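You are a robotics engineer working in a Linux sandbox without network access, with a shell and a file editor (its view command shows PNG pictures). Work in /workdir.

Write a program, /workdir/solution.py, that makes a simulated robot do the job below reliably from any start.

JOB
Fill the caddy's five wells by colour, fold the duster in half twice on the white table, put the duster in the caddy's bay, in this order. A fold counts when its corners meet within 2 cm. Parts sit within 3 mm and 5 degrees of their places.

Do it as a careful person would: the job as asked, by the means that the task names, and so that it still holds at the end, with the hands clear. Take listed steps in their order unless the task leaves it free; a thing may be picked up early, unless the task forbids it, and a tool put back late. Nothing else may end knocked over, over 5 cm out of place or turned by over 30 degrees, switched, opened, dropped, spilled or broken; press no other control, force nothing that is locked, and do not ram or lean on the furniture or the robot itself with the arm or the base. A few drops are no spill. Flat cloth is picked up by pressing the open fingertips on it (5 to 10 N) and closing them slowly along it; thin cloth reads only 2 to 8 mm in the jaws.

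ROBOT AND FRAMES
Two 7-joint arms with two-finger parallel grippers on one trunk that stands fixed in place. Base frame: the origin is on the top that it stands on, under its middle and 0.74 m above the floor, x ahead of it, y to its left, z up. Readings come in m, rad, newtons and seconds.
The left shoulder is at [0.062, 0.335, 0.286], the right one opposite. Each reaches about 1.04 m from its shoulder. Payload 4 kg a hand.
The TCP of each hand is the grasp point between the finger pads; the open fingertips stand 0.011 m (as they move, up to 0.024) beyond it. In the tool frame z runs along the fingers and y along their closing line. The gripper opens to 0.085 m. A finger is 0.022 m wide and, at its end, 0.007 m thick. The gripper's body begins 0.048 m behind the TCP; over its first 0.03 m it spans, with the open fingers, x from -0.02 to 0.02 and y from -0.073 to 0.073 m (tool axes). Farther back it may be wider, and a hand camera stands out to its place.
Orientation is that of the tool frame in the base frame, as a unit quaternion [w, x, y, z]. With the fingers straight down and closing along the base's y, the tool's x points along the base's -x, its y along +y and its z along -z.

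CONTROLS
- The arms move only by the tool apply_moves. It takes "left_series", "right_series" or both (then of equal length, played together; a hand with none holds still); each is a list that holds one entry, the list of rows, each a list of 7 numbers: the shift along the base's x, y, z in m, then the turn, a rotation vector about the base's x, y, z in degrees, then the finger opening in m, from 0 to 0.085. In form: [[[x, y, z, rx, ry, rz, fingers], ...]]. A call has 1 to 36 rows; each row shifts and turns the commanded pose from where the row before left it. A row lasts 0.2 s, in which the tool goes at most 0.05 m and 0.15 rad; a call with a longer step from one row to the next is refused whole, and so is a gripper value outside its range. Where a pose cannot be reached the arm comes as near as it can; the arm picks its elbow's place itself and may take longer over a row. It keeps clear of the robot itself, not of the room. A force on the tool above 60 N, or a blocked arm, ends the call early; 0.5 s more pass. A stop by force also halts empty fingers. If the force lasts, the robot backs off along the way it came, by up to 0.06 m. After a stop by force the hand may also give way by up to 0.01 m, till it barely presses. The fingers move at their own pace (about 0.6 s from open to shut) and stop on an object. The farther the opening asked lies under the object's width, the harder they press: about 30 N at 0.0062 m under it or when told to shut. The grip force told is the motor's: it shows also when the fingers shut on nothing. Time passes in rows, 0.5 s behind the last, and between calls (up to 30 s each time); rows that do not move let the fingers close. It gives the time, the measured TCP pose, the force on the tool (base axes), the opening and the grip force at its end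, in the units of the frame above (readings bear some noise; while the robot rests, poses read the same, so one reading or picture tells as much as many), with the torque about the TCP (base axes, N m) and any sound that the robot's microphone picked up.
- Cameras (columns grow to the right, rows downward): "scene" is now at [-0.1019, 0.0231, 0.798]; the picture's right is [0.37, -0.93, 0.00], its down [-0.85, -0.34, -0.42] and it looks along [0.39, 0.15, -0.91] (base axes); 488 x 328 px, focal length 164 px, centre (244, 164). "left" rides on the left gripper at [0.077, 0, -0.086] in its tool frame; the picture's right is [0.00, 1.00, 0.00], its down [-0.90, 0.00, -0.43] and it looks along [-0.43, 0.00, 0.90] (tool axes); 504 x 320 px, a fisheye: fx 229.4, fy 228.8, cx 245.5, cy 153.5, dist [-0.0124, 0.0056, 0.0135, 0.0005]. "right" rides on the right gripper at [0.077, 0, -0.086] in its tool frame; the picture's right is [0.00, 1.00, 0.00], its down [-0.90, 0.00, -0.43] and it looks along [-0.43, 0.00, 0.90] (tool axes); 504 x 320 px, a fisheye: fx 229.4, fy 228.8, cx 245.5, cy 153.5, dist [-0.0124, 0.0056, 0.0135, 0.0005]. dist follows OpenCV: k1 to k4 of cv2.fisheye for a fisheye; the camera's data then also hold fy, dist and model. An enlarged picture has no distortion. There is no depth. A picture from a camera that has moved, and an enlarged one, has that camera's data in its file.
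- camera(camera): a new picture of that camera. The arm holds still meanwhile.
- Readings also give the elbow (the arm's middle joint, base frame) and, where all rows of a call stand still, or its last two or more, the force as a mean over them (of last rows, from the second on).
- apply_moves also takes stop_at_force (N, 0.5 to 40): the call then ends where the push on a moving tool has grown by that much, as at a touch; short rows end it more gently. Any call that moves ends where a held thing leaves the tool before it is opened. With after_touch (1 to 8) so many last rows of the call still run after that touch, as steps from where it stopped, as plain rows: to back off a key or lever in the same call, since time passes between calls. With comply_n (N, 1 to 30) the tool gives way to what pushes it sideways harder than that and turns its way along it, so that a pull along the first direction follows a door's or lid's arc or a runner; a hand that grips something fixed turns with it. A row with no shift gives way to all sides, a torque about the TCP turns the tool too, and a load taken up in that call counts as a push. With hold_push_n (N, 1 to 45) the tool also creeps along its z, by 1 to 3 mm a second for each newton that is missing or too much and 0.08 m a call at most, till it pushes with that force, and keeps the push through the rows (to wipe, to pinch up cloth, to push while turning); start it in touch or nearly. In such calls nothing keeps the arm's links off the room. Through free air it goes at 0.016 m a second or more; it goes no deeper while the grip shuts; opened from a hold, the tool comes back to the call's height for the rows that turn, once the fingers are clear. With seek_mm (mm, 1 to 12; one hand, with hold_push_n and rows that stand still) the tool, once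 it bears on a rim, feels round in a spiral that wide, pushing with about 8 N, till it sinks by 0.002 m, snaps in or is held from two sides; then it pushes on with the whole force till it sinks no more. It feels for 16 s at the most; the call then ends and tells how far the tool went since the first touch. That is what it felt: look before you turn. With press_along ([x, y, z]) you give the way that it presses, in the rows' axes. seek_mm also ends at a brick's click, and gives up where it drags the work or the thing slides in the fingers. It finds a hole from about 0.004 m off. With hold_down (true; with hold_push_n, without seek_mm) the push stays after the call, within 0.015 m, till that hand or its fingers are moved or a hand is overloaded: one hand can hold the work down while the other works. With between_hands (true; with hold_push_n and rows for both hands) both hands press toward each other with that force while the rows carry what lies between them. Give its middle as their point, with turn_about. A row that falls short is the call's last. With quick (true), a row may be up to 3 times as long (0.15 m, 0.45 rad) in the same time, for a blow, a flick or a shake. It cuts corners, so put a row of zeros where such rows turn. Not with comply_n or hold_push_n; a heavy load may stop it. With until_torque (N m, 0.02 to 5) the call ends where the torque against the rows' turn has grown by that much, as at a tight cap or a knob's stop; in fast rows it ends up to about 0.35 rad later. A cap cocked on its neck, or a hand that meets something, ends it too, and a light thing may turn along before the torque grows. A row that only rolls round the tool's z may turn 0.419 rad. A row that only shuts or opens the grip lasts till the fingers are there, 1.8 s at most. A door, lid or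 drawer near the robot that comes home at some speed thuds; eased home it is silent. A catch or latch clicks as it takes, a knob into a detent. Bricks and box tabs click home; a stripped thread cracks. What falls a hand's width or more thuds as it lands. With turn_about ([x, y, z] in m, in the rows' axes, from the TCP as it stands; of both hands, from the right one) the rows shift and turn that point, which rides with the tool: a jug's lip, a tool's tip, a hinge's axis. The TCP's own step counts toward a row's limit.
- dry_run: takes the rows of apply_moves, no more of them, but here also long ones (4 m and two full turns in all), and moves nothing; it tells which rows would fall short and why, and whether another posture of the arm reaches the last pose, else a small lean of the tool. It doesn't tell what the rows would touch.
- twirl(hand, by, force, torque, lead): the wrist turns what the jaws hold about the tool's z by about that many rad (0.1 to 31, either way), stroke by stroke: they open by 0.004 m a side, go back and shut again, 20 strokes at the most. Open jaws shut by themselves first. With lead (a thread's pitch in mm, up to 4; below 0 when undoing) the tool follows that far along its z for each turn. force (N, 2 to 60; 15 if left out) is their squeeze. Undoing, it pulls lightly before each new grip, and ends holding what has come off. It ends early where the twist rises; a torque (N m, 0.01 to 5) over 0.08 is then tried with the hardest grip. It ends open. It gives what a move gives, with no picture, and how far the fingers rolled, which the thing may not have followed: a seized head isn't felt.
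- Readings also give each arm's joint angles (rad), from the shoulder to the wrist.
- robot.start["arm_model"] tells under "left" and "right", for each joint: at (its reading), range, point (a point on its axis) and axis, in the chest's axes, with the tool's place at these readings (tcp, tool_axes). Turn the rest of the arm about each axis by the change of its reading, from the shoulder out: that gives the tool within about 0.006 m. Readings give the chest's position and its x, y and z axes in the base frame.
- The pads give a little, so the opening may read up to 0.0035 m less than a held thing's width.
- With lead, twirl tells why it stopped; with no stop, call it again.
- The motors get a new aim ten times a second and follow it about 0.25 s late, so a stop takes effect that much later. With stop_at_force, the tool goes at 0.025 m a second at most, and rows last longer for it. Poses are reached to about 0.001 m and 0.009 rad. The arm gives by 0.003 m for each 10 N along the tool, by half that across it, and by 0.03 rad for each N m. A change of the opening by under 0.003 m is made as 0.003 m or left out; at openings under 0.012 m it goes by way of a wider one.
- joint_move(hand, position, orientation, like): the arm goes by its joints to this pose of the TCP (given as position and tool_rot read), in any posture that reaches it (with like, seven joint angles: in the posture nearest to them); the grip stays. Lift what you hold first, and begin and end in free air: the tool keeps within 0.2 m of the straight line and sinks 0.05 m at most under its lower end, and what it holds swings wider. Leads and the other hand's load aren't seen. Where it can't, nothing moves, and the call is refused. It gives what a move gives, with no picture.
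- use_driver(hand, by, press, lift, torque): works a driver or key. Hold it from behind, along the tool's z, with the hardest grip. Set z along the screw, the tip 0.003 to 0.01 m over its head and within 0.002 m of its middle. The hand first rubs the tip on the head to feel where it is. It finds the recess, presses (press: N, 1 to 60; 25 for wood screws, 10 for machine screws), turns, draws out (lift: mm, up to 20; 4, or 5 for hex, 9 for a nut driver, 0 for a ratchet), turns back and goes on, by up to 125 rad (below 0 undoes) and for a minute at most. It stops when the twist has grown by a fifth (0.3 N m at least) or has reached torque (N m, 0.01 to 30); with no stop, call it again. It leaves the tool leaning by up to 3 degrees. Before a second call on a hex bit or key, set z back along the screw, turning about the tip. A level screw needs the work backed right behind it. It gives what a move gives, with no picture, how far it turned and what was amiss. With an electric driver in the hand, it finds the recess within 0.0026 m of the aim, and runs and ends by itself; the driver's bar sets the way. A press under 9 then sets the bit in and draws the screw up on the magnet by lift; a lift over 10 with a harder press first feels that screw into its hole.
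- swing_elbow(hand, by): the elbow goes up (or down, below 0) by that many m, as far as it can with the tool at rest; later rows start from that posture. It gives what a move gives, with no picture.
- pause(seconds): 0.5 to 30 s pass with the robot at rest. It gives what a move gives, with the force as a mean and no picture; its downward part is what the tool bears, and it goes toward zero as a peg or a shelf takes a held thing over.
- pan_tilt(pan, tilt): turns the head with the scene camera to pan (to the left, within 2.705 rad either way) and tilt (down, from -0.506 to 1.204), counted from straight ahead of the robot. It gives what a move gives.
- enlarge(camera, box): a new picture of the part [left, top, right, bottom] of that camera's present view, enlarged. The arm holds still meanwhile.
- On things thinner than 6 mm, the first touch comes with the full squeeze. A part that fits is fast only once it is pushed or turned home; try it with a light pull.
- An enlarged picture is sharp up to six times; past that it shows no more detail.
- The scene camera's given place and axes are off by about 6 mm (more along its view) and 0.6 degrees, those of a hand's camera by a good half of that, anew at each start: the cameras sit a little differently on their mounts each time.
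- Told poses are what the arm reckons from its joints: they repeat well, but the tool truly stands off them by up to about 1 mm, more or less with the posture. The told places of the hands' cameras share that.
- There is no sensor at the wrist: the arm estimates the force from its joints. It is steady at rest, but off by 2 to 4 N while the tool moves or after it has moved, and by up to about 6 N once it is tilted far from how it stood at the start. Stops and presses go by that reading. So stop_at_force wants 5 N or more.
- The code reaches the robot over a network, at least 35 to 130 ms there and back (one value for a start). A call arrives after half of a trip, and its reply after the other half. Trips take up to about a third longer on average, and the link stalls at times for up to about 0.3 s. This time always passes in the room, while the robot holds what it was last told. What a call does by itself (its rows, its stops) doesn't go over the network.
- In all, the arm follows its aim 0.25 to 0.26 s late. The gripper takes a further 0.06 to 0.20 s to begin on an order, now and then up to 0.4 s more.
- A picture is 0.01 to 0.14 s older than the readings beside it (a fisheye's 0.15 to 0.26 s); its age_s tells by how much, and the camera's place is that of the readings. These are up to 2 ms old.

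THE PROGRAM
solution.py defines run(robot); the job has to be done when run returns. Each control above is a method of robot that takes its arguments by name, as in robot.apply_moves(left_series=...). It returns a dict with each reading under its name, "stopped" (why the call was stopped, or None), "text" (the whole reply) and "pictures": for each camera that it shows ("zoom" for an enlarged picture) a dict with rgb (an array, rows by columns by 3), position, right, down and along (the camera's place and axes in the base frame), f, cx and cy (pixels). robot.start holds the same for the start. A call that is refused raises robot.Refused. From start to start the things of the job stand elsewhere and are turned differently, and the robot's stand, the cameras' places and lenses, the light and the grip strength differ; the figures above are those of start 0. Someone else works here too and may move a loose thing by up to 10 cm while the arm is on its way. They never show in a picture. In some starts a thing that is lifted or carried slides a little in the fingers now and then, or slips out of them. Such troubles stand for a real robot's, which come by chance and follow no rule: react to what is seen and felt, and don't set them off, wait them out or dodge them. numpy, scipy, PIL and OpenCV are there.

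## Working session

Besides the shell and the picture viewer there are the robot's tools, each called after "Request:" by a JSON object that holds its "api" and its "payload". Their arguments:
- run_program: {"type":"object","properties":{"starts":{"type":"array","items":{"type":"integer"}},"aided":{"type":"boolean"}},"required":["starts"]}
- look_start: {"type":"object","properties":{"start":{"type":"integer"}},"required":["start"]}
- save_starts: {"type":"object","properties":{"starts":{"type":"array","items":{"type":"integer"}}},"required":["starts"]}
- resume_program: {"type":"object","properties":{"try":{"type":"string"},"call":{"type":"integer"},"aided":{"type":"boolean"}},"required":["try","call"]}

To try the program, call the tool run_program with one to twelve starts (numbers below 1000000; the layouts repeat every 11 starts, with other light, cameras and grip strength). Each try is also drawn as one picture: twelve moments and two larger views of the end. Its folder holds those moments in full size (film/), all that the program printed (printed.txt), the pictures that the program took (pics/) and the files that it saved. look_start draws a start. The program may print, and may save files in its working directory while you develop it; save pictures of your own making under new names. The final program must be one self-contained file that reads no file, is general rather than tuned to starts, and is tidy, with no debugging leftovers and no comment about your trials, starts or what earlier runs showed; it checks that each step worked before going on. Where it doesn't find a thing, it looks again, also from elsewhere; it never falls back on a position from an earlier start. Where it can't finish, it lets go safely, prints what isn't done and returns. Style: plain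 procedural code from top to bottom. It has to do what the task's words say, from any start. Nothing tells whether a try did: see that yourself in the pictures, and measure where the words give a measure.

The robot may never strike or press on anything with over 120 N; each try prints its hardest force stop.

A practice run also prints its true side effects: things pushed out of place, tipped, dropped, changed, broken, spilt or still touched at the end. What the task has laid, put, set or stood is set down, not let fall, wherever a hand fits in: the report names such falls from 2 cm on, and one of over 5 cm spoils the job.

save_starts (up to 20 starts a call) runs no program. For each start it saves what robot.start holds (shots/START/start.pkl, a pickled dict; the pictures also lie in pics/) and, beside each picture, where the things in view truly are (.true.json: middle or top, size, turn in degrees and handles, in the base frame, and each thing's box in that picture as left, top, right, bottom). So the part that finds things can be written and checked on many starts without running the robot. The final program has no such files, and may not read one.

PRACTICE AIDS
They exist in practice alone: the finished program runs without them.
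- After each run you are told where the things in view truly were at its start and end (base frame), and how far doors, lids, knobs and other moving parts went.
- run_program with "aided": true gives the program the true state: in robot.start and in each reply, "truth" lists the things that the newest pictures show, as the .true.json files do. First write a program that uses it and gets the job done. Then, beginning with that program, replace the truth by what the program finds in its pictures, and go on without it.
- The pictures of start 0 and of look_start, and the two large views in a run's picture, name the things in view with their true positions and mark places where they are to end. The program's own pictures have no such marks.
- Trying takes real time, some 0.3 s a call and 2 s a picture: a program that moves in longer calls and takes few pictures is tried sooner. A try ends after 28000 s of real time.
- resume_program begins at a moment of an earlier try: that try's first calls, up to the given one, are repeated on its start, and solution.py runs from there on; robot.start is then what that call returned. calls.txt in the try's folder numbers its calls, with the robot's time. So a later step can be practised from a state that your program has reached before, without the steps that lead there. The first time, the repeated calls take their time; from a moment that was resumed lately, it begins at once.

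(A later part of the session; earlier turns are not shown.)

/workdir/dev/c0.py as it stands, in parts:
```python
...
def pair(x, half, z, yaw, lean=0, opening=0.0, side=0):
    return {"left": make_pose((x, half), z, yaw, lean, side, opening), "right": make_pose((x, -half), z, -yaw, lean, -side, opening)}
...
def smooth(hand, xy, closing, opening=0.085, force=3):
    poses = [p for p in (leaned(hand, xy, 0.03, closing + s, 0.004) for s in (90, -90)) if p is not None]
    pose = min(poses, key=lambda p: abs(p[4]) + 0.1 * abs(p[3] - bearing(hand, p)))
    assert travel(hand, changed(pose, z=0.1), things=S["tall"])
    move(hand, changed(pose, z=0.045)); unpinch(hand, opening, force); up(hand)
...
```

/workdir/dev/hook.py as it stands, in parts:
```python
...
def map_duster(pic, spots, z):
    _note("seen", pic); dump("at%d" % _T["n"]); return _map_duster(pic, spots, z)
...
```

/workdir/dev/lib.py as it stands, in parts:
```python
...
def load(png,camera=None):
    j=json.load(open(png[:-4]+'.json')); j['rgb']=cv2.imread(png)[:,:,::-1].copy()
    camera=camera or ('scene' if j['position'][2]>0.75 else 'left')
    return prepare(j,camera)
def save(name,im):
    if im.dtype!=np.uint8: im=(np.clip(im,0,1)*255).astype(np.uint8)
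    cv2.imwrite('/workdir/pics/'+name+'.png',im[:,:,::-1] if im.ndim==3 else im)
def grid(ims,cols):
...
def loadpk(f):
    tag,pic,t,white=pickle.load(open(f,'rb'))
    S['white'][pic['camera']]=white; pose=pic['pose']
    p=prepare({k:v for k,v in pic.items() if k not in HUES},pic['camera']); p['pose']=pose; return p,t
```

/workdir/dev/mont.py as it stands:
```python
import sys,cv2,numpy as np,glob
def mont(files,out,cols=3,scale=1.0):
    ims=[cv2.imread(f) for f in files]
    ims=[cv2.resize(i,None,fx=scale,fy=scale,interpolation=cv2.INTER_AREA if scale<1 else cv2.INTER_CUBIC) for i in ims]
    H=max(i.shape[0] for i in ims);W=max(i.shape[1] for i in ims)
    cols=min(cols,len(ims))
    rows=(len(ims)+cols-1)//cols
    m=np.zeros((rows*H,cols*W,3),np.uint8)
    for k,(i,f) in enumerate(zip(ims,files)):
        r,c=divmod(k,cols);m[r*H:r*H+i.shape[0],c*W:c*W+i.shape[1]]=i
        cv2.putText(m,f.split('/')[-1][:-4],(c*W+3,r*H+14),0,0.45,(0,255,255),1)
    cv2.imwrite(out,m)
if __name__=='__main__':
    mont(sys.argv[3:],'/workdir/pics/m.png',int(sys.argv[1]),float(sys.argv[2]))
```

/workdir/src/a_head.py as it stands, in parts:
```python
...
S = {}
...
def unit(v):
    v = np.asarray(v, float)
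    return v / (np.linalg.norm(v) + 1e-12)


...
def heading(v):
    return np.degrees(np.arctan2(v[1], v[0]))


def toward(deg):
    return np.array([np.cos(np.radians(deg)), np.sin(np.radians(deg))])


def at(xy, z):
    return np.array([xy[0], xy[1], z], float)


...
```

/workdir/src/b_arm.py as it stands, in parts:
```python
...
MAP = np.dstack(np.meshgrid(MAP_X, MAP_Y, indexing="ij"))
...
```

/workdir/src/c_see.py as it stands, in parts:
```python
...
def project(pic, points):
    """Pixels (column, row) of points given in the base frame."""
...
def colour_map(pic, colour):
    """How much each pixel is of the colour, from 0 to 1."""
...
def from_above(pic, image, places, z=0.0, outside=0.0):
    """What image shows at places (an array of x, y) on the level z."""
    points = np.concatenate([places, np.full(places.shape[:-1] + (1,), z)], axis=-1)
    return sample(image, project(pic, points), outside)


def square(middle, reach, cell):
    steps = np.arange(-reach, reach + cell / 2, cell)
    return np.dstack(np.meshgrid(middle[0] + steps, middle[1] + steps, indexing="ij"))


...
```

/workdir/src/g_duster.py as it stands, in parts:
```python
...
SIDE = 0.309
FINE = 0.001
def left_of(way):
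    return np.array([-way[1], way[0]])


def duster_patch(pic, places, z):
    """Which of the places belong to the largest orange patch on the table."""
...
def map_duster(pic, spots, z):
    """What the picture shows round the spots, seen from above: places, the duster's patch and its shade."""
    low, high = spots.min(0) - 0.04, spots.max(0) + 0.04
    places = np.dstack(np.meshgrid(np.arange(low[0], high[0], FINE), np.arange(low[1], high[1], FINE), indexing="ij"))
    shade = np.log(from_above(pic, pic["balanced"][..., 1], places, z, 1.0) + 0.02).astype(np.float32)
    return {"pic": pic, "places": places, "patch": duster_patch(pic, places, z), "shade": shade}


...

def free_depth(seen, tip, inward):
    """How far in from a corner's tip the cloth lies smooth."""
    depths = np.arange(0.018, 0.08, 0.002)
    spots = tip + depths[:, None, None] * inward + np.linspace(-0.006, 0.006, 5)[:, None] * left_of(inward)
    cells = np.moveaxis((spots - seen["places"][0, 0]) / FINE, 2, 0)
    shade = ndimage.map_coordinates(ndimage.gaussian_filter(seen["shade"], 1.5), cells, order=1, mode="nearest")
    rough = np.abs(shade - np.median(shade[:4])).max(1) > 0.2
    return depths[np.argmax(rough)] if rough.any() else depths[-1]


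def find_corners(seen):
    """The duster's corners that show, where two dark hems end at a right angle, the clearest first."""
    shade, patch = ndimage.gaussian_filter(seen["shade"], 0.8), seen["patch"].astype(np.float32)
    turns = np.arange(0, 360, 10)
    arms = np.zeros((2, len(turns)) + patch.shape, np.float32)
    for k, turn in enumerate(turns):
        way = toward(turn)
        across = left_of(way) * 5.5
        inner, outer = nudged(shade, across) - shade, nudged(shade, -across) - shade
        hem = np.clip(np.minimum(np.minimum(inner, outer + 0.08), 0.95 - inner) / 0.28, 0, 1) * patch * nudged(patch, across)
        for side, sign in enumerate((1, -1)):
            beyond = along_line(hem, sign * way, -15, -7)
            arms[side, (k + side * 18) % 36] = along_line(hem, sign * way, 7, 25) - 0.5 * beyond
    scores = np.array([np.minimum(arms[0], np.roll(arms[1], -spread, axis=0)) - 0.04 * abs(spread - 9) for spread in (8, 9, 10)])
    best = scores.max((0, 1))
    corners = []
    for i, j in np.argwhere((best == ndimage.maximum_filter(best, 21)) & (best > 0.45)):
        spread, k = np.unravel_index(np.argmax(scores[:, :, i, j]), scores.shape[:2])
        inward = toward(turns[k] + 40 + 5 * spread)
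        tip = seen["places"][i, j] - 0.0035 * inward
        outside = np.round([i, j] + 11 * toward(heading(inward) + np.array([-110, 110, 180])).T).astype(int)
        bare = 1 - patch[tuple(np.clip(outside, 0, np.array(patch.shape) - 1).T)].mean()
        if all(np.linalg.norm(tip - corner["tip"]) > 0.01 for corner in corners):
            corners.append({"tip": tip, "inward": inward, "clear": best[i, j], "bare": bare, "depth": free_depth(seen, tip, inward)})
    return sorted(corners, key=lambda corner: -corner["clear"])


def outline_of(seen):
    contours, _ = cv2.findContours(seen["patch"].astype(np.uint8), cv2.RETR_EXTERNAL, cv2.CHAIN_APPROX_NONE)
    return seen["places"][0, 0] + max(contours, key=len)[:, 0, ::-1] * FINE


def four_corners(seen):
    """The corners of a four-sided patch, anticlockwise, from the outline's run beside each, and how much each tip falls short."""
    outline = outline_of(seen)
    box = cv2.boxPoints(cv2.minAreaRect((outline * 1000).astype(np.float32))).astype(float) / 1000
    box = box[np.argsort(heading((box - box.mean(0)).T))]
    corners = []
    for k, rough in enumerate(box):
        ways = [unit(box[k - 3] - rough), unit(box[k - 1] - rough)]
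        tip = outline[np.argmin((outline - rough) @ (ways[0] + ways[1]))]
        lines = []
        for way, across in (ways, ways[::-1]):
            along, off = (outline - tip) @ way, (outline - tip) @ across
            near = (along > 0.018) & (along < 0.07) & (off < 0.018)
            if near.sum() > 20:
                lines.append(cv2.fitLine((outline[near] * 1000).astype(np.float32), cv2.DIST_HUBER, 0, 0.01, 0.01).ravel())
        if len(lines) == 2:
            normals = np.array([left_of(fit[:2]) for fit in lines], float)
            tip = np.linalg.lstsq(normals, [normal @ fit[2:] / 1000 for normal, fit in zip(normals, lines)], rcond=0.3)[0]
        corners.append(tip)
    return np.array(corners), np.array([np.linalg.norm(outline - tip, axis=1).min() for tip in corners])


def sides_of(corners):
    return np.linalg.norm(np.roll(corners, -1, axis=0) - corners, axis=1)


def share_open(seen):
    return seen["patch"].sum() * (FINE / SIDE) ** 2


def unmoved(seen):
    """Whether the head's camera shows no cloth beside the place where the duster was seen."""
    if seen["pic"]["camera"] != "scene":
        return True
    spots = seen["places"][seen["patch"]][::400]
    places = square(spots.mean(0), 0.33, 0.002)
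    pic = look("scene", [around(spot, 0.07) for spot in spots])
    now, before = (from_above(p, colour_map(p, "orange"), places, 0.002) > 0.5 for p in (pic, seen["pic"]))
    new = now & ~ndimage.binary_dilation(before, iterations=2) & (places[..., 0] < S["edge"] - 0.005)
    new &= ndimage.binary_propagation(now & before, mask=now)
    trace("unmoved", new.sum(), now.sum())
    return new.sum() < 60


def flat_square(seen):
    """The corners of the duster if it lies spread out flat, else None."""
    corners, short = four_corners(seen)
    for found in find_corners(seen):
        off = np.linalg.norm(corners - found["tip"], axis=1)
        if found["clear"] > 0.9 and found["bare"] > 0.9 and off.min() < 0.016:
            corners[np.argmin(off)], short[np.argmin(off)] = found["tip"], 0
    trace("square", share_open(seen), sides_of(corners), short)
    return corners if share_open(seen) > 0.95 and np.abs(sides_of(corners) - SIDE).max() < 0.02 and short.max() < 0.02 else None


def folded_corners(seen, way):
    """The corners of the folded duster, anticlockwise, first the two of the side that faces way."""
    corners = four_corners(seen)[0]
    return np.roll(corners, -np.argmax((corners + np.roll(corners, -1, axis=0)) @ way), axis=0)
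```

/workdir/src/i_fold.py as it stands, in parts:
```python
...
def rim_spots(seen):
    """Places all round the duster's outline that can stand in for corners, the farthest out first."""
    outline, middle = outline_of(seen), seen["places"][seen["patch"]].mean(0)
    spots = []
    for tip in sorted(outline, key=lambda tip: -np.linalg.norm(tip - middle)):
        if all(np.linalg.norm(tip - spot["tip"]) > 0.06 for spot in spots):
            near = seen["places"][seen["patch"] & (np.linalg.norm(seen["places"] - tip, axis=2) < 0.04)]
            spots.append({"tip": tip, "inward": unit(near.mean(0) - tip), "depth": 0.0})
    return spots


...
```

```bash
cd /workdir && cut -c1-250 runs/038_start4/log.txt | sed 's/array//g; s/np.float64//g; s/np.float32//g' | head -70; python3 dev/mont.py 5 0.5 $(ls runs/038_start4/s*_seen.png | head -15)
```

```text
[165 221s] restored /workdir/runs/010_start4/end.pkl
[170 225s] TRUE 1 seen [[330, 265, 1], [254, 355, 1], [351, 279, 1], [233, 133, 1]] 0.24 dist [25, 118, 123, 164, 188, 223]
[170 225s] square 0.2648 [0.0531 0.2571 0.0252 0.2345] [0.     0.0007 0.0112 0.0024]
[170 225s] corners [(([0.2348, 0.1295]), (1.0), (1.0), (0.04799999999999997))]
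[170 225s] plan 0.0382 65.0 [ 0. -1.] [ 0.315 -0.175] {'right': ([115.,   0.,   0.])}
[174 234s] unmoved 0 4012
[178 244s] pinched [('right', (0.0266), 0.0024)]
[182 258s] laid True [0.0024]
[184 258s] TRUE 2 seen [[257, -14, 1], [322, 214, 2], [305, -26, 1], [304, -185, 9]] 0.61 dist [49, 159, 178, 237, 241, 399]
[184 258s] corners [(([0.3187, 0.2105]), (1.0), (1.0), (0.07799999999999994))]
[184 258s] plan 0.0862 -135.0 [ 0. -1.] [ 0.315 -0.175] {'right': ([180.,   0.,   0.])}
[188 274s] laid True [0.0024]
[190 274s] TRUE 3 seen [[299, 57, 4], [376, 132, 1], [331, 71, 2], [315, -161, 11]] 0.39 dist [35, 76, 108, 219, 233, 299]
[190 274s] corners []
[190 274s] plan 0.0412 -90.0 [ 0. -1.] [ 0.315 -0.175] {'right': ([45.,  0.,  0.])}
[194 290s] laid True [0.0024]
[196 290s] TRUE 4 seen [[427, 22, 13], [269, 137, 1], [350, 56, 1], [329, -180, 9]] 0.4 dist [85, 115, 196, 225, 237, 323]
[196 290s] corners [(([0.2659, 0.1354]), (0.99746716), (1.0), (0.03799999999999998)), (([0.4303, 0.0172]), (0.95796496), (1.0), (0.02799999999999999)), (([0.3495, 0.0382]), np
[196 290s] plan 0.0301 30.9573 [1. 0.] [0.445 0.   ] {'right': ([-45.,   0.,   0.]), 'left': ([-70.,   0.,   0.])}
[200 297s] unmoved 0 9299
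[204 305s] pinched [('left', (0.0255), 0.002)]
[207 314s] stretched 0.2003 0.226
[207 314s] plan 0.02 0.0 [1. 0.] [0.445 0.   ] {'left': ([-39.2598,  -0.4083,  -0.4626]), 'right': ([-13.8934,   0.2967,   0.5408])}
[211 323s] laid True [0.0016, 0.0024]
[224 344s] TRUE 5 seen [[472, 140, 8], [173, 133, 1], [181, -63, 3], [475, -102, 3]] 0.82 dist [196, 242, 297, 299, 355, 383]
[224 344s] square 0.8292 [0.3086 0.2686 0.2932 0.2473] [0.001  0.0004 0.0011 0.    ]
[224 344s] corners [(([0.1725, 0.1305]), (1.0), (1.0), (0.07799999999999994)), (([ 0.4825, -0.1095]), (0.92255765), (0.6666666), (0.07799999999999994)), (([0.4712, 0.1407]), n
[224 344s] plan 0.0431 88.0432 [-1. -0.] [ 0.185 -0.   ] {'right': ([45.,  0.,  0.]), 'left': ([-40.,   0.,   0.])}
[230 356s] unmoved 1 16815
[235 370s] pinched [('right', (0.0255), 0.0024), ('left', (0.0255), 0.0024)]
[239 384s] laid True [0.0024, 0.0024]
[256 410s] TRUE 6 seen [[148, 138, 9], [220, -123, 1], [457, -168, 2], [442, 141, 22]] 0.93 dist [241, 271, 294, 310, 346, 435]
[256 410s] square 0.9363 [0.2218 0.3085 0.302  0.2978] [0.0014 0.     0.     0.0002]
[256 410s] corners [(([ 0.4535, -0.1695]), (1.0), (1.0), (0.07799999999999994)), (([0.4559, 0.139 ]), (0.9853982), (1.0), (0.02999999999999999))]
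[256 410s] plan 0.0078 0.4443 [1. 0.] [0.445 0.   ] {'right': ([45.,  0.,  0.]), 'left': ([-55.,   0.,   0.])}
[262 422s] unmoved 105 22357
[273 444s] TRUE 7 seen [[148, 138, 9], [220, -123, 1], [457, -168, 2], [442, 141, 22]] 0.93 dist [241, 271, 294, 310, 346, 435]
[273 444s] square 0.9362 [0.222  0.3085 0.3014 0.2979] [0.0015 0.     0.     0.0003]
[273 444s] corners [(([ 0.4535, -0.1695]), (1.0), (1.0), (0.07799999999999994)), (([0.4559, 0.139 ]), (0.9912268), (1.0), (0.03199999999999999))]
[273 444s] plan 0.0078 0.4443 [1. 0.] [0.445 0.   ] {'right': ([45.,  0.,  0.]), 'left': ([-55.,   0.,   0.])}
[279 456s] unmoved 107 22368
[290 472s] TRUE 8 seen [[148, 138, 9], [220, -123, 1], [457, -168, 2], [442, 141, 22]] 0.93 dist [241, 271, 294, 310, 346, 435]
[290 472s] square 0.9362 [0.222  0.3085 0.3009 0.2979] [0.0015 0.     0.     0.0013]
[290 472s] corners [(([ 0.4535, -0.1695]), (1.0), (1.0), (0.07799999999999994)), (([0.4559, 0.139 ]), (0.98518354), (1.0), (0.02999999999999999))]
[290 472s] plan 0.0078 0.4443 [1. 0.] [0.445 0.   ] {'right': ([45.,  0.,  0.]), 'left': ([-55.,   0.,   0.])}
[296 484s] unmoved 62 22359
[307 501s] TRUE 9 seen [[148, 138, 9], [220, -123, 1], [457, -168, 2], [442, 141, 22]] 0.93 dist [241, 271, 294, 310, 346, 435]
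[307 501s] square 0.9362 [0.222  0.311  0.2982 0.2979] [0.0015 0.     0.     0.0003]
[307 501s] corners [(([ 0.4535, -0.1685]), (1.0), (1.0), (0.07799999999999994)), (([0.4525, 0.1425]), (0.97601795), (1.0), (0.02799999999999999))]
[307 501s] plan 0.006 -0.1843 [1. 0.] [0.445 0.   ] {'right': ([45.,  0.,  0.]), 'left': ([-45.,   0.,   0.])}
[313 512s] unmoved 47 22357
[318 525s] pinched [('right', (0.0255), 0.0004), ('left', (0.0255), 0.0032)]
[329 543s] TRUE 10 seen [[156, 145, 13], [222, -126, 1], [459, -157, 4], [445, 141, 6]] 0.93 dist [239, 279, 289, 298, 348, 428]
[329 543s] square 0.9426 [0.215  0.298  0.2905 0.3027] [0.0011 0.     0.     0.0011]
[329 543s] corners [(([ 0.4575, -0.1575]), (1.0), (1.0), (0.07799999999999994)), (([0.4525, 0.1405]), (0.9972323), (1.0), (0.07799999999999994))]
[329 543s] plan 0.0061 -0.9614 [1. 0.] [0.445 0.   ] {'right': ([45.,  0.,  0.]), 'left': ([-45.,   0.,   0.])}
[335 554s] unmoved 25 22349
[340 568s] pinched [('right', (0.0255), 0.0024), ('left', (0.0257), 0.0028)]
[344 582s] laid True [0.002, 0.0028]
[361 606s] TRUE 11 seen [[178, 165, 10], [177, -138, 13], [484, -145, 1], [452, 135, 1]] 0.97 dist [276, 282, 303, 307, 388, 436]
[361 606s] square 0.9829 [0.3002 0.3136 0.2606 0.3031] [0.0016 0.     0.0034 0.    ]
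[361 606s] corners [(([0.1795, 0.1645]), (1.0), (1.0), (0.07799999999999994)), (([ 0.4815, -0.1485]), (0.9721357), (1.0), (0.07799999999999994))]
[361 606s] plan 0.0398 -43.5131 [0. 1.] [0.315 0.175] {'left': ([-136.4869,   20.    ,    0.    ])}
[365 616s] unmoved 0 15809
[369 627s] pinched [('left', (0.0274), 0.0024)]
[373 642s] laid True [0.002]
[375 642s] TRUE 12 seen [[329, 203, 28], [328, -16, 1], [319, -129, 1], [362, -12, 7]] 0.38 dist [35, 113, 125, 219, 221, 333]
[375 642s] corners []
[375 642s] plan 0.0873 135.0 [0. 1.] [0.315 0.175] {'left': ([-180.,   10.,  -10.])}
[376 648s] STOP apply_moves stopped in row 22 (left hand): the held thing left the tool; the commanded pose is now the measured one
```

View /workdir/pics/m.png

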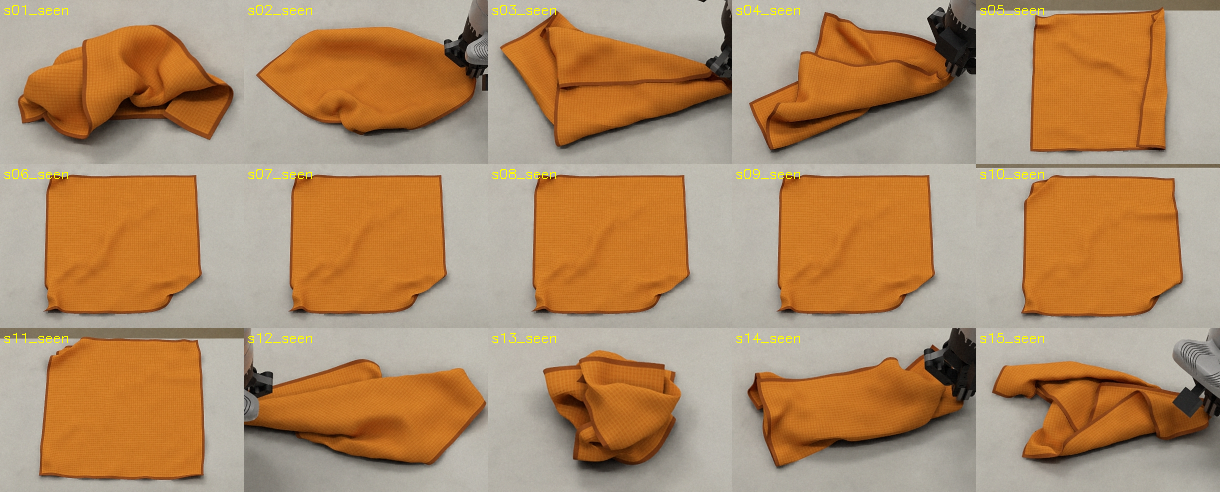

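```bash
cd /workdir && python3 dev/mont.py 3 1.0 runs/038_start4/s04_seen.png runs/038_start4/s05_seen.png runs/038_start4/s06_seen.png runs/038_start4/s10_seen.png runs/038_start4/s11_seen.png runs/038_start4/s03_seen.png; ls runs/038_start4/pics | sed -n 1,200p | grep png | tr '\n' ' ' | cut -c1-1500
```

```text
197_zoom.png 198_zoom.png 203_zoom.png 213_zoom.png 214_zoom.png 220_zoom.png 221_zoom.png 227_zoom.png 228_zoom.png 233_zoom.png 258_zoom.png 259_zoom.png 266_zoom.png 293_zoom.png 295_zoom.png 301_zoom.png 312_zoom.png 313_zoom.png 319_zoom.png 330_zoom.png 331_zoom.png 337_zoom.png 348_zoom.png 349_zoom.png 355_zoom.png 371_zoom.png 372_zoom.png 379_zoom.png 406_zoom.png 407_zoom.png 411_zoom.png 421_zoom.png 422_zoom.png 431_zoom.png 432_zoom.png 436_zoom.png 446_zoom.png 447_zoom.png 452_zoom.png 453_zoom.png 459_zoom.png 460_zoom.png 464_zoom.png 488_zoom.png 489_zoom.png 493_zoom.png 503_zoom.png 504_zoom.png 509_zoom.png 510_zoom.png 515_zoom.png 516_zoom.png 521_zoom.png 545_zoom.png 546_zoom.png 550_zoom.png 559_zoom.png 560_zoom.png 566_zoom.png 567_zoom.png 572_zoom.png 573_zoom.png 577_zoom.png 601_zoom.png 602_zoom.png 606_zoom.png 616_zoom.png 617_zoom.png 622_zoom.png 623_zoom.png 627_zoom.png 
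```

View /workdir/pics/m.png

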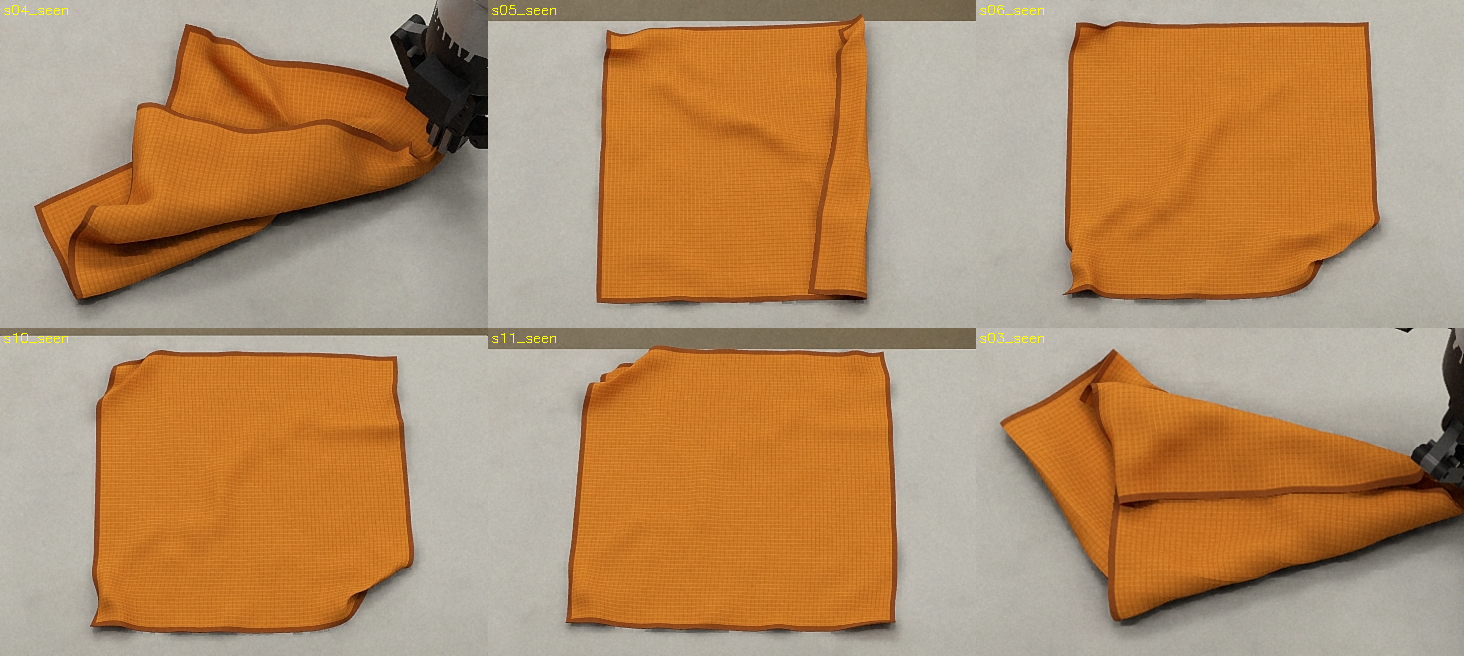

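```bash
cd /workdir && cat > /tmp/u.py <<'E'
exec(open('/workdir/dev/lib.py').read())
S.update(pickle.load(open('/workdir/runs/038_start4/at256.pkl','rb')))
a=load('runs/038_start4/pics/295_zoom.png'); b=load('runs/038_start4/pics/301_zoom.png')
pl=square((0.3,0),0.25,0.002)
now,before=(from_above(p,colour_map(p,'orange'),pl,0.002)>0.5 for p in (b,a))
new=now&~ndimage.binary_dilation(before,iterations=2)
im=np.dstack([now,before,new]).astype(float)[::-1,::-1]
seen=map_duster(a,MAP[duster_patch(a,MAP,0.002)],0.002)
o=outline_of(seen); t=np.roll(o,-8,0)-np.roll(o,8,0); t/=np.linalg.norm(t,axis=1)[:,None]; n=t[:,::-1]*[-1,1]
print(np.mean(np.sum(n*(o-o.mean(0)),1)))
save('m',grid([b['rgb'],im],2))
a=load('runs/038_start4/pics/259_zoom.png')
seen=map_duster(a,MAP[duster_patch(a,MAP,0.002)],0.002)
o=outline_of(seen); t=np.roll(o,-8,0)-np.roll(o,8,0); t/=np.linalg.norm(t,axis=1)[:,None]; n=t[:,::-1]*[-1,1]
n*=-np.sign(np.mean(np.sum(n*(o-o.mean(0)),1)))
np.set_printoptions(precision=2,suppress=True,linewidth=200)
for k in range(0,len(o),60):
    c=(o[k]+np.arange(0,14)[:,None]*0.001*n[k]-seen['places'][0,0])/FINE
    v=ndimage.map_coordinates(seen['shade'],c.T,order=1); print(o[k],v-v[-1])
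E
python3 /tmp/u.py
```

```text
-0.15409991525951205
[0.18 0.  ] [-0.39 -0.47 -0.46 -0.46 -0.35 -0.11  0.01 -0.03 -0.03 -0.01 -0.01 -0.03 -0.02  0.  ]
[ 0.18 -0.06] [-0.49 -0.48 -0.48 -0.44 -0.17 -0.02 -0.06 -0.05 -0.02 -0.02 -0.06 -0.03  0.    0.  ]
[ 0.18 -0.11] [-1.16 -0.72 -0.54 -0.52 -0.54 -0.56 -0.43 -0.23 -0.1  -0.07 -0.07 -0.03  0.01  0.  ]
[ 0.24 -0.12] [-0.22 -0.19 -0.09 -0.03 -0.01  0.03  0.03  0.01  0.02  0.05 -0.   -0.03 -0.03  0.  ]
[ 0.3  -0.13] [ 0.07  0.04  0.06  0.07  0.09  0.05  0.02  0.01  0.02  0.03 -0.01 -0.04 -0.04  0.  ]
[ 0.36 -0.13] [-0.1  -0.12 -0.06  0.02  0.06  0.07  0.09  0.07  0.04  0.03  0.05  0.02 -0.01  0.  ]
[ 0.42 -0.13] [ 0.06  0.08  0.09  0.07  0.04  0.03  0.01 -0.02 -0.03  0.    0.04  0.03 -0.    0.  ]
[ 0.48 -0.13] [0.16 0.18 0.19 0.21 0.23 0.2  0.17 0.18 0.17 0.12 0.11 0.11 0.1  0.  ]
[ 0.48 -0.08] [-0.39 -0.51 -0.49 -0.39 -0.09 -0.01 -0.   -0.    0.   -0.01 -0.01 -0.    0.    0.  ]
[ 0.48 -0.02] [-0.38 -0.47 -0.46 -0.32 -0.13  0.03  0.02  0.04  0.04  0.02 -0.01  0.03  0.03  0.  ]
[0.48 0.04] [-0.3  -0.45 -0.49 -0.41 -0.25 -0.04 -0.03 -0.01  0.    0.01  0.    0.02  0.02  0.  ]
[0.48 0.1 ] [-0.02  0.01  0.08  0.09  0.09  0.08  0.06  0.04  0.04  0.03 -0.   -0.01  0.01  0.  ]
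[0.45 0.14] [-0.41 -0.48 -0.48 -0.45 -0.16 -0.05 -0.02 -0.04 -0.05 -0.03  0.01  0.   -0.01  0.  ]
[0.39 0.14] [-0.33 -0.46 -0.44 -0.42 -0.28 -0.04  0.01  0.07  0.04  0.02  0.04  0.08  0.04  0.  ]
[0.33 0.14] [-0.35 -0.44 -0.42 -0.22 -0.04  0.04  0.05  0.01 -0.01  0.03  0.04  0.   -0.02  0.  ]
[0.27 0.13] [-0.43 -0.47 -0.47 -0.38 -0.16 -0.04  0.01  0.   -0.02 -0.01  0.01 -0.   -0.02  0.  ]
[0.21 0.13] [-0.42 -0.48 -0.51 -0.43 -0.04  0.    0.03  0.   -0.03 -0.01  0.02  0.01 -0.02  0.  ]
[0.18 0.11] [-0.41 -0.39 -0.41 -0.37 -0.15  0.02 -0.01 -0.02  0.02  0.01 -0.03 -0.02  0.01  0.  ]
[0.18 0.05] [-0.66 -0.46 -0.4  -0.41 -0.31 -0.08  0.02  0.02  0.04  0.04 -0.01 -0.01  0.01  0.  ]
```

View /workdir/pics/m.png

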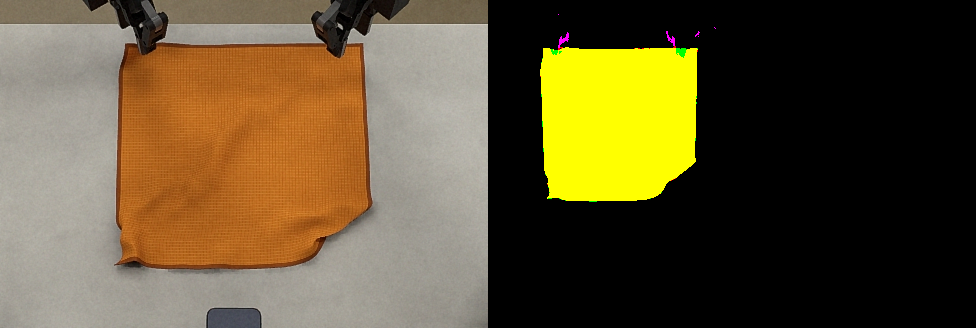

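```bash
cd /workdir && python3 - <<'E'
p='src/g_duster.py'; s=open(p).read()
a=s.index('def free_depth'); b=s.index('def find_corners')
s=s[:a]+'''def read_map(seen, image, spots):
    return ndimage.map_coordinates(image, np.moveaxis((spots - seen["places"][0, 0]) / FINE, -1, 0), order=1, mode="nearest")


def free_depth(seen, tip, inward):
    """How far in from a corner's tip the cloth lies smooth."""
    depths = np.arange(0.018, 0.08, 0.002)
    spots = tip + depths[:, None, None] * inward + np.linspace(-0.006, 0.006, 5)[:, None] * left_of(inward)
    shade = read_map(seen, ndimage.gaussian_filter(seen["shade"], 1.5), spots)
    rough = np.abs(shade - np.median(shade[:4])).max(1) > 0.2
    return depths[np.argmax(rough)] if rough.any() else depths[-1]


'''+s[b:]
a=s.index('def outline_of'); b=s.index('def share_open')
s=s[:a]+'''def outline_of(seen):
    """The points of the duster's outline, the way into the cloth at each, and which lie on the dark hem."""
    contours, _ = cv2.findContours(seen["patch"].astype(np.uint8), cv2.RETR_EXTERNAL, cv2.CHAIN_APPROX_NONE)
    outline = seen["places"][0, 0] + max(contours, key=len)[:, 0, ::-1] * FINE
    inward = toward(heading((np.roll(outline, -8, axis=0) - np.roll(outline, 8, axis=0)).T) + 90).T
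    shades = [read_map(seen, seen["shade"], outline + depth * inward) for depth in (0.002, 0.01)]
    return outline, inward, ndimage.median_filter(shades[1] - shades[0], 9, mode="wrap") > 0.22


def four_corners(seen, hemmed=False):
    """Where the sides of a four-sided patch meet, anticlockwise: the tip and the ways to the next and the last corner.

    With hemmed, only the hem counts as a side. A corner whose sides don't show is None.
    """
    outline, inward, hem = outline_of(seen)
    box = cv2.boxPoints(cv2.minAreaRect((outline * 1000).astype(np.float32))).astype(float) / 1000
    box = box[np.argsort(heading((box - box.mean(0)).T))]
    corners = []
    for k, rough in enumerate(box):
        sides, lines = [box[k - 3] - rough, box[k - 1] - rough], []
        for side, across in (sides, sides[::-1]):
            along, off = (outline - rough) @ unit(side), (outline - rough) @ unit(across)
            near = (along > 0.025) & (along < 0.48 * np.linalg.norm(side)) & (off < 0.045) & (inward @ unit(across) > 0.9)
            points = outline[near & (hem | (not hemmed))]
            if len(points) > 0.14 * np.linalg.norm(side) / FINE:
                fit = cv2.fitLine((points * 1000).astype(np.float32), cv2.DIST_HUBER, 0, 0.01, 0.01).ravel().astype(float)
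                lines.append((fit[:2] * np.sign(fit[:2] @ side), fit[2:] / 1000))
        if len(lines) < 2 or abs(lines[0][0] @ lines[1][0]) > 0.4:
            corners.append(None)
            continue
        tip = np.linalg.solve([left_of(way) for way, _ in lines], [left_of(way) @ point for way, point in lines])
        corners.append({"tip": tip, "ways": [way for way, _ in lines]})
    return corners


def edge_middles(seen):
    """For each edge of a duster that lies nearly flat, its middle and the way in from there, or None.

    The middle is measured from each corner from which the hem runs smooth, with no second layer near.
    """
    outline, inward, hem = outline_of(seen)
    corners, middles = four_corners(seen, hemmed=True), []
    shade, steps = ndimage.gaussian_filter(seen["shade"], 2), np.arange(0.075, 0.246, 0.004)
    for k in range(4):
        marks = []
        for corner, side in ((corners[k], 0), (corners[k - 3], 1)):
            if corner is not None:
                way = corner["ways"][side]
                spots, across = corner["tip"] + steps[:, None] * way, left_of(way) * (1 - 2 * side)
                half = spots[steps < 0.19]
                if (read_map(seen, seen["patch"] * 1.0, spots + 0.02 * across).min() > 0.5
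                        and np.linalg.norm(half[:, None] - outline[hem], axis=2).min(1).max() < 0.009
                        and np.ptp(read_map(seen, shade, half + 0.018 * across)) < 0.3):
                    marks.append(corner["tip"] + SIDE / 2 * way)
        if not marks or np.linalg.norm(marks[0] - marks[-1]) > 0.018:
            middles.append(None)
            continue
        near = np.argsort(np.linalg.norm(outline - np.mean(marks, axis=0), axis=1))[:30]
        middles.append({"spot": outline[near].mean(0), "inward": unit(inward[near].mean(0)), "marks": len(marks)})
    return middles


def creases_of(seen):
    """The pairs of facing edge middles by which the duster can be folded, the surest first."""
    middles = edge_middles(seen)
    pairs = [(a, b) for a, b in zip(middles, middles[2:])
             if a and b and 0.28 < np.linalg.norm(a["spot"] - b["spot"]) < 0.32 and a["inward"] @ b["inward"] < -0.95]
    return sorted(pairs, key=lambda pair: abs(pair[0]["inward"][0]) - pair[0]["marks"] - pair[1]["marks"])


def sides_of(corners):
    return np.linalg.norm(np.roll(corners, -1, axis=0) - corners, axis=1)


'''+s[b:]
a=s.index('def flat_square')
s=s[:a]+'''def folded_corners(seen, way):
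    """The corners of the folded duster, anticlockwise, first the two of the side that faces way; None if it isn't four-sided."""
    corners = four_corners(seen)
    if None in corners:
        return None
    tips = np.array([corner["tip"] for corner in corners])
    return np.roll(tips, -np.argmax((tips + np.roll(tips, -1, axis=0)) @ way), axis=0)


'''
s=s.replace('''    new = now & ~ndimage.binary_dilation(before, iterations=2) & (places[..., 0] < S["edge"] - 0.005)
''','''    value = from_above(pic, pic["hsv"][..., 2], places, 0.002)
    now &= value > 0.5 * np.median(value[before])
    new = now & ~ndimage.binary_dilation(before, iterations=2) & (places[..., 0] < S["edge"] - 0.005)
''')
open(p,'w').write(s)
p='src/i_fold.py'; s=open(p).read()
s=s.replace('outline, middle = outline_of(seen), seen','outline, middle = outline_of(seen)[0], seen')
open(p,'w').write(s)
E
cat > dev/tm.py <<'E'
exec(open('/workdir/dev/lib.py').read())
S['edge']=0.6
ims=[]
for f in sys.argv[2:]:
    p,t=loadpk(f); S['edge']=pickle.load(open(os.path.dirname(f)+'/end.pkl','rb'))['edge']
    seen=map_duster(p,MAP[duster_patch(p,MAP,0.002)],0.002); im=p['rgb'].copy()
    def dot(xy,c,r=3): cv2.circle(im,tuple(int(v) for v in project(p,at(xy,0.002))),r,c,-1)
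    o,n,h=outline_of(seen)
    for q in o[h][::6]: dot(q,(0,255,0),1)
    for c in four_corners(seen,True):
        if c: dot(c['tip'],(0,0,255))
    for m in edge_middles(seen):
        if m: dot(m['spot'],(255,0,255) if m['marks']==1 else (0,255,255),5)
    cv2.putText(im,f[5:]+' %d'%len(creases_of(seen)),(2,14),0,0.5,(0,0,0)); ims.append(im)
g=grid(ims,int(sys.argv[1])); k=min(1,1400/g.shape[1]); save('m',cv2.resize(g,None,fx=k,fy=k,interpolation=cv2.INTER_AREA))
E
python3 dev/tm.py 4 runs/038_start4/s{05,06,10,11}.pk runs/016_start4/s0{1,6}.pk runs/015_start4/s*.pk | head
```

```text
(no output)
```

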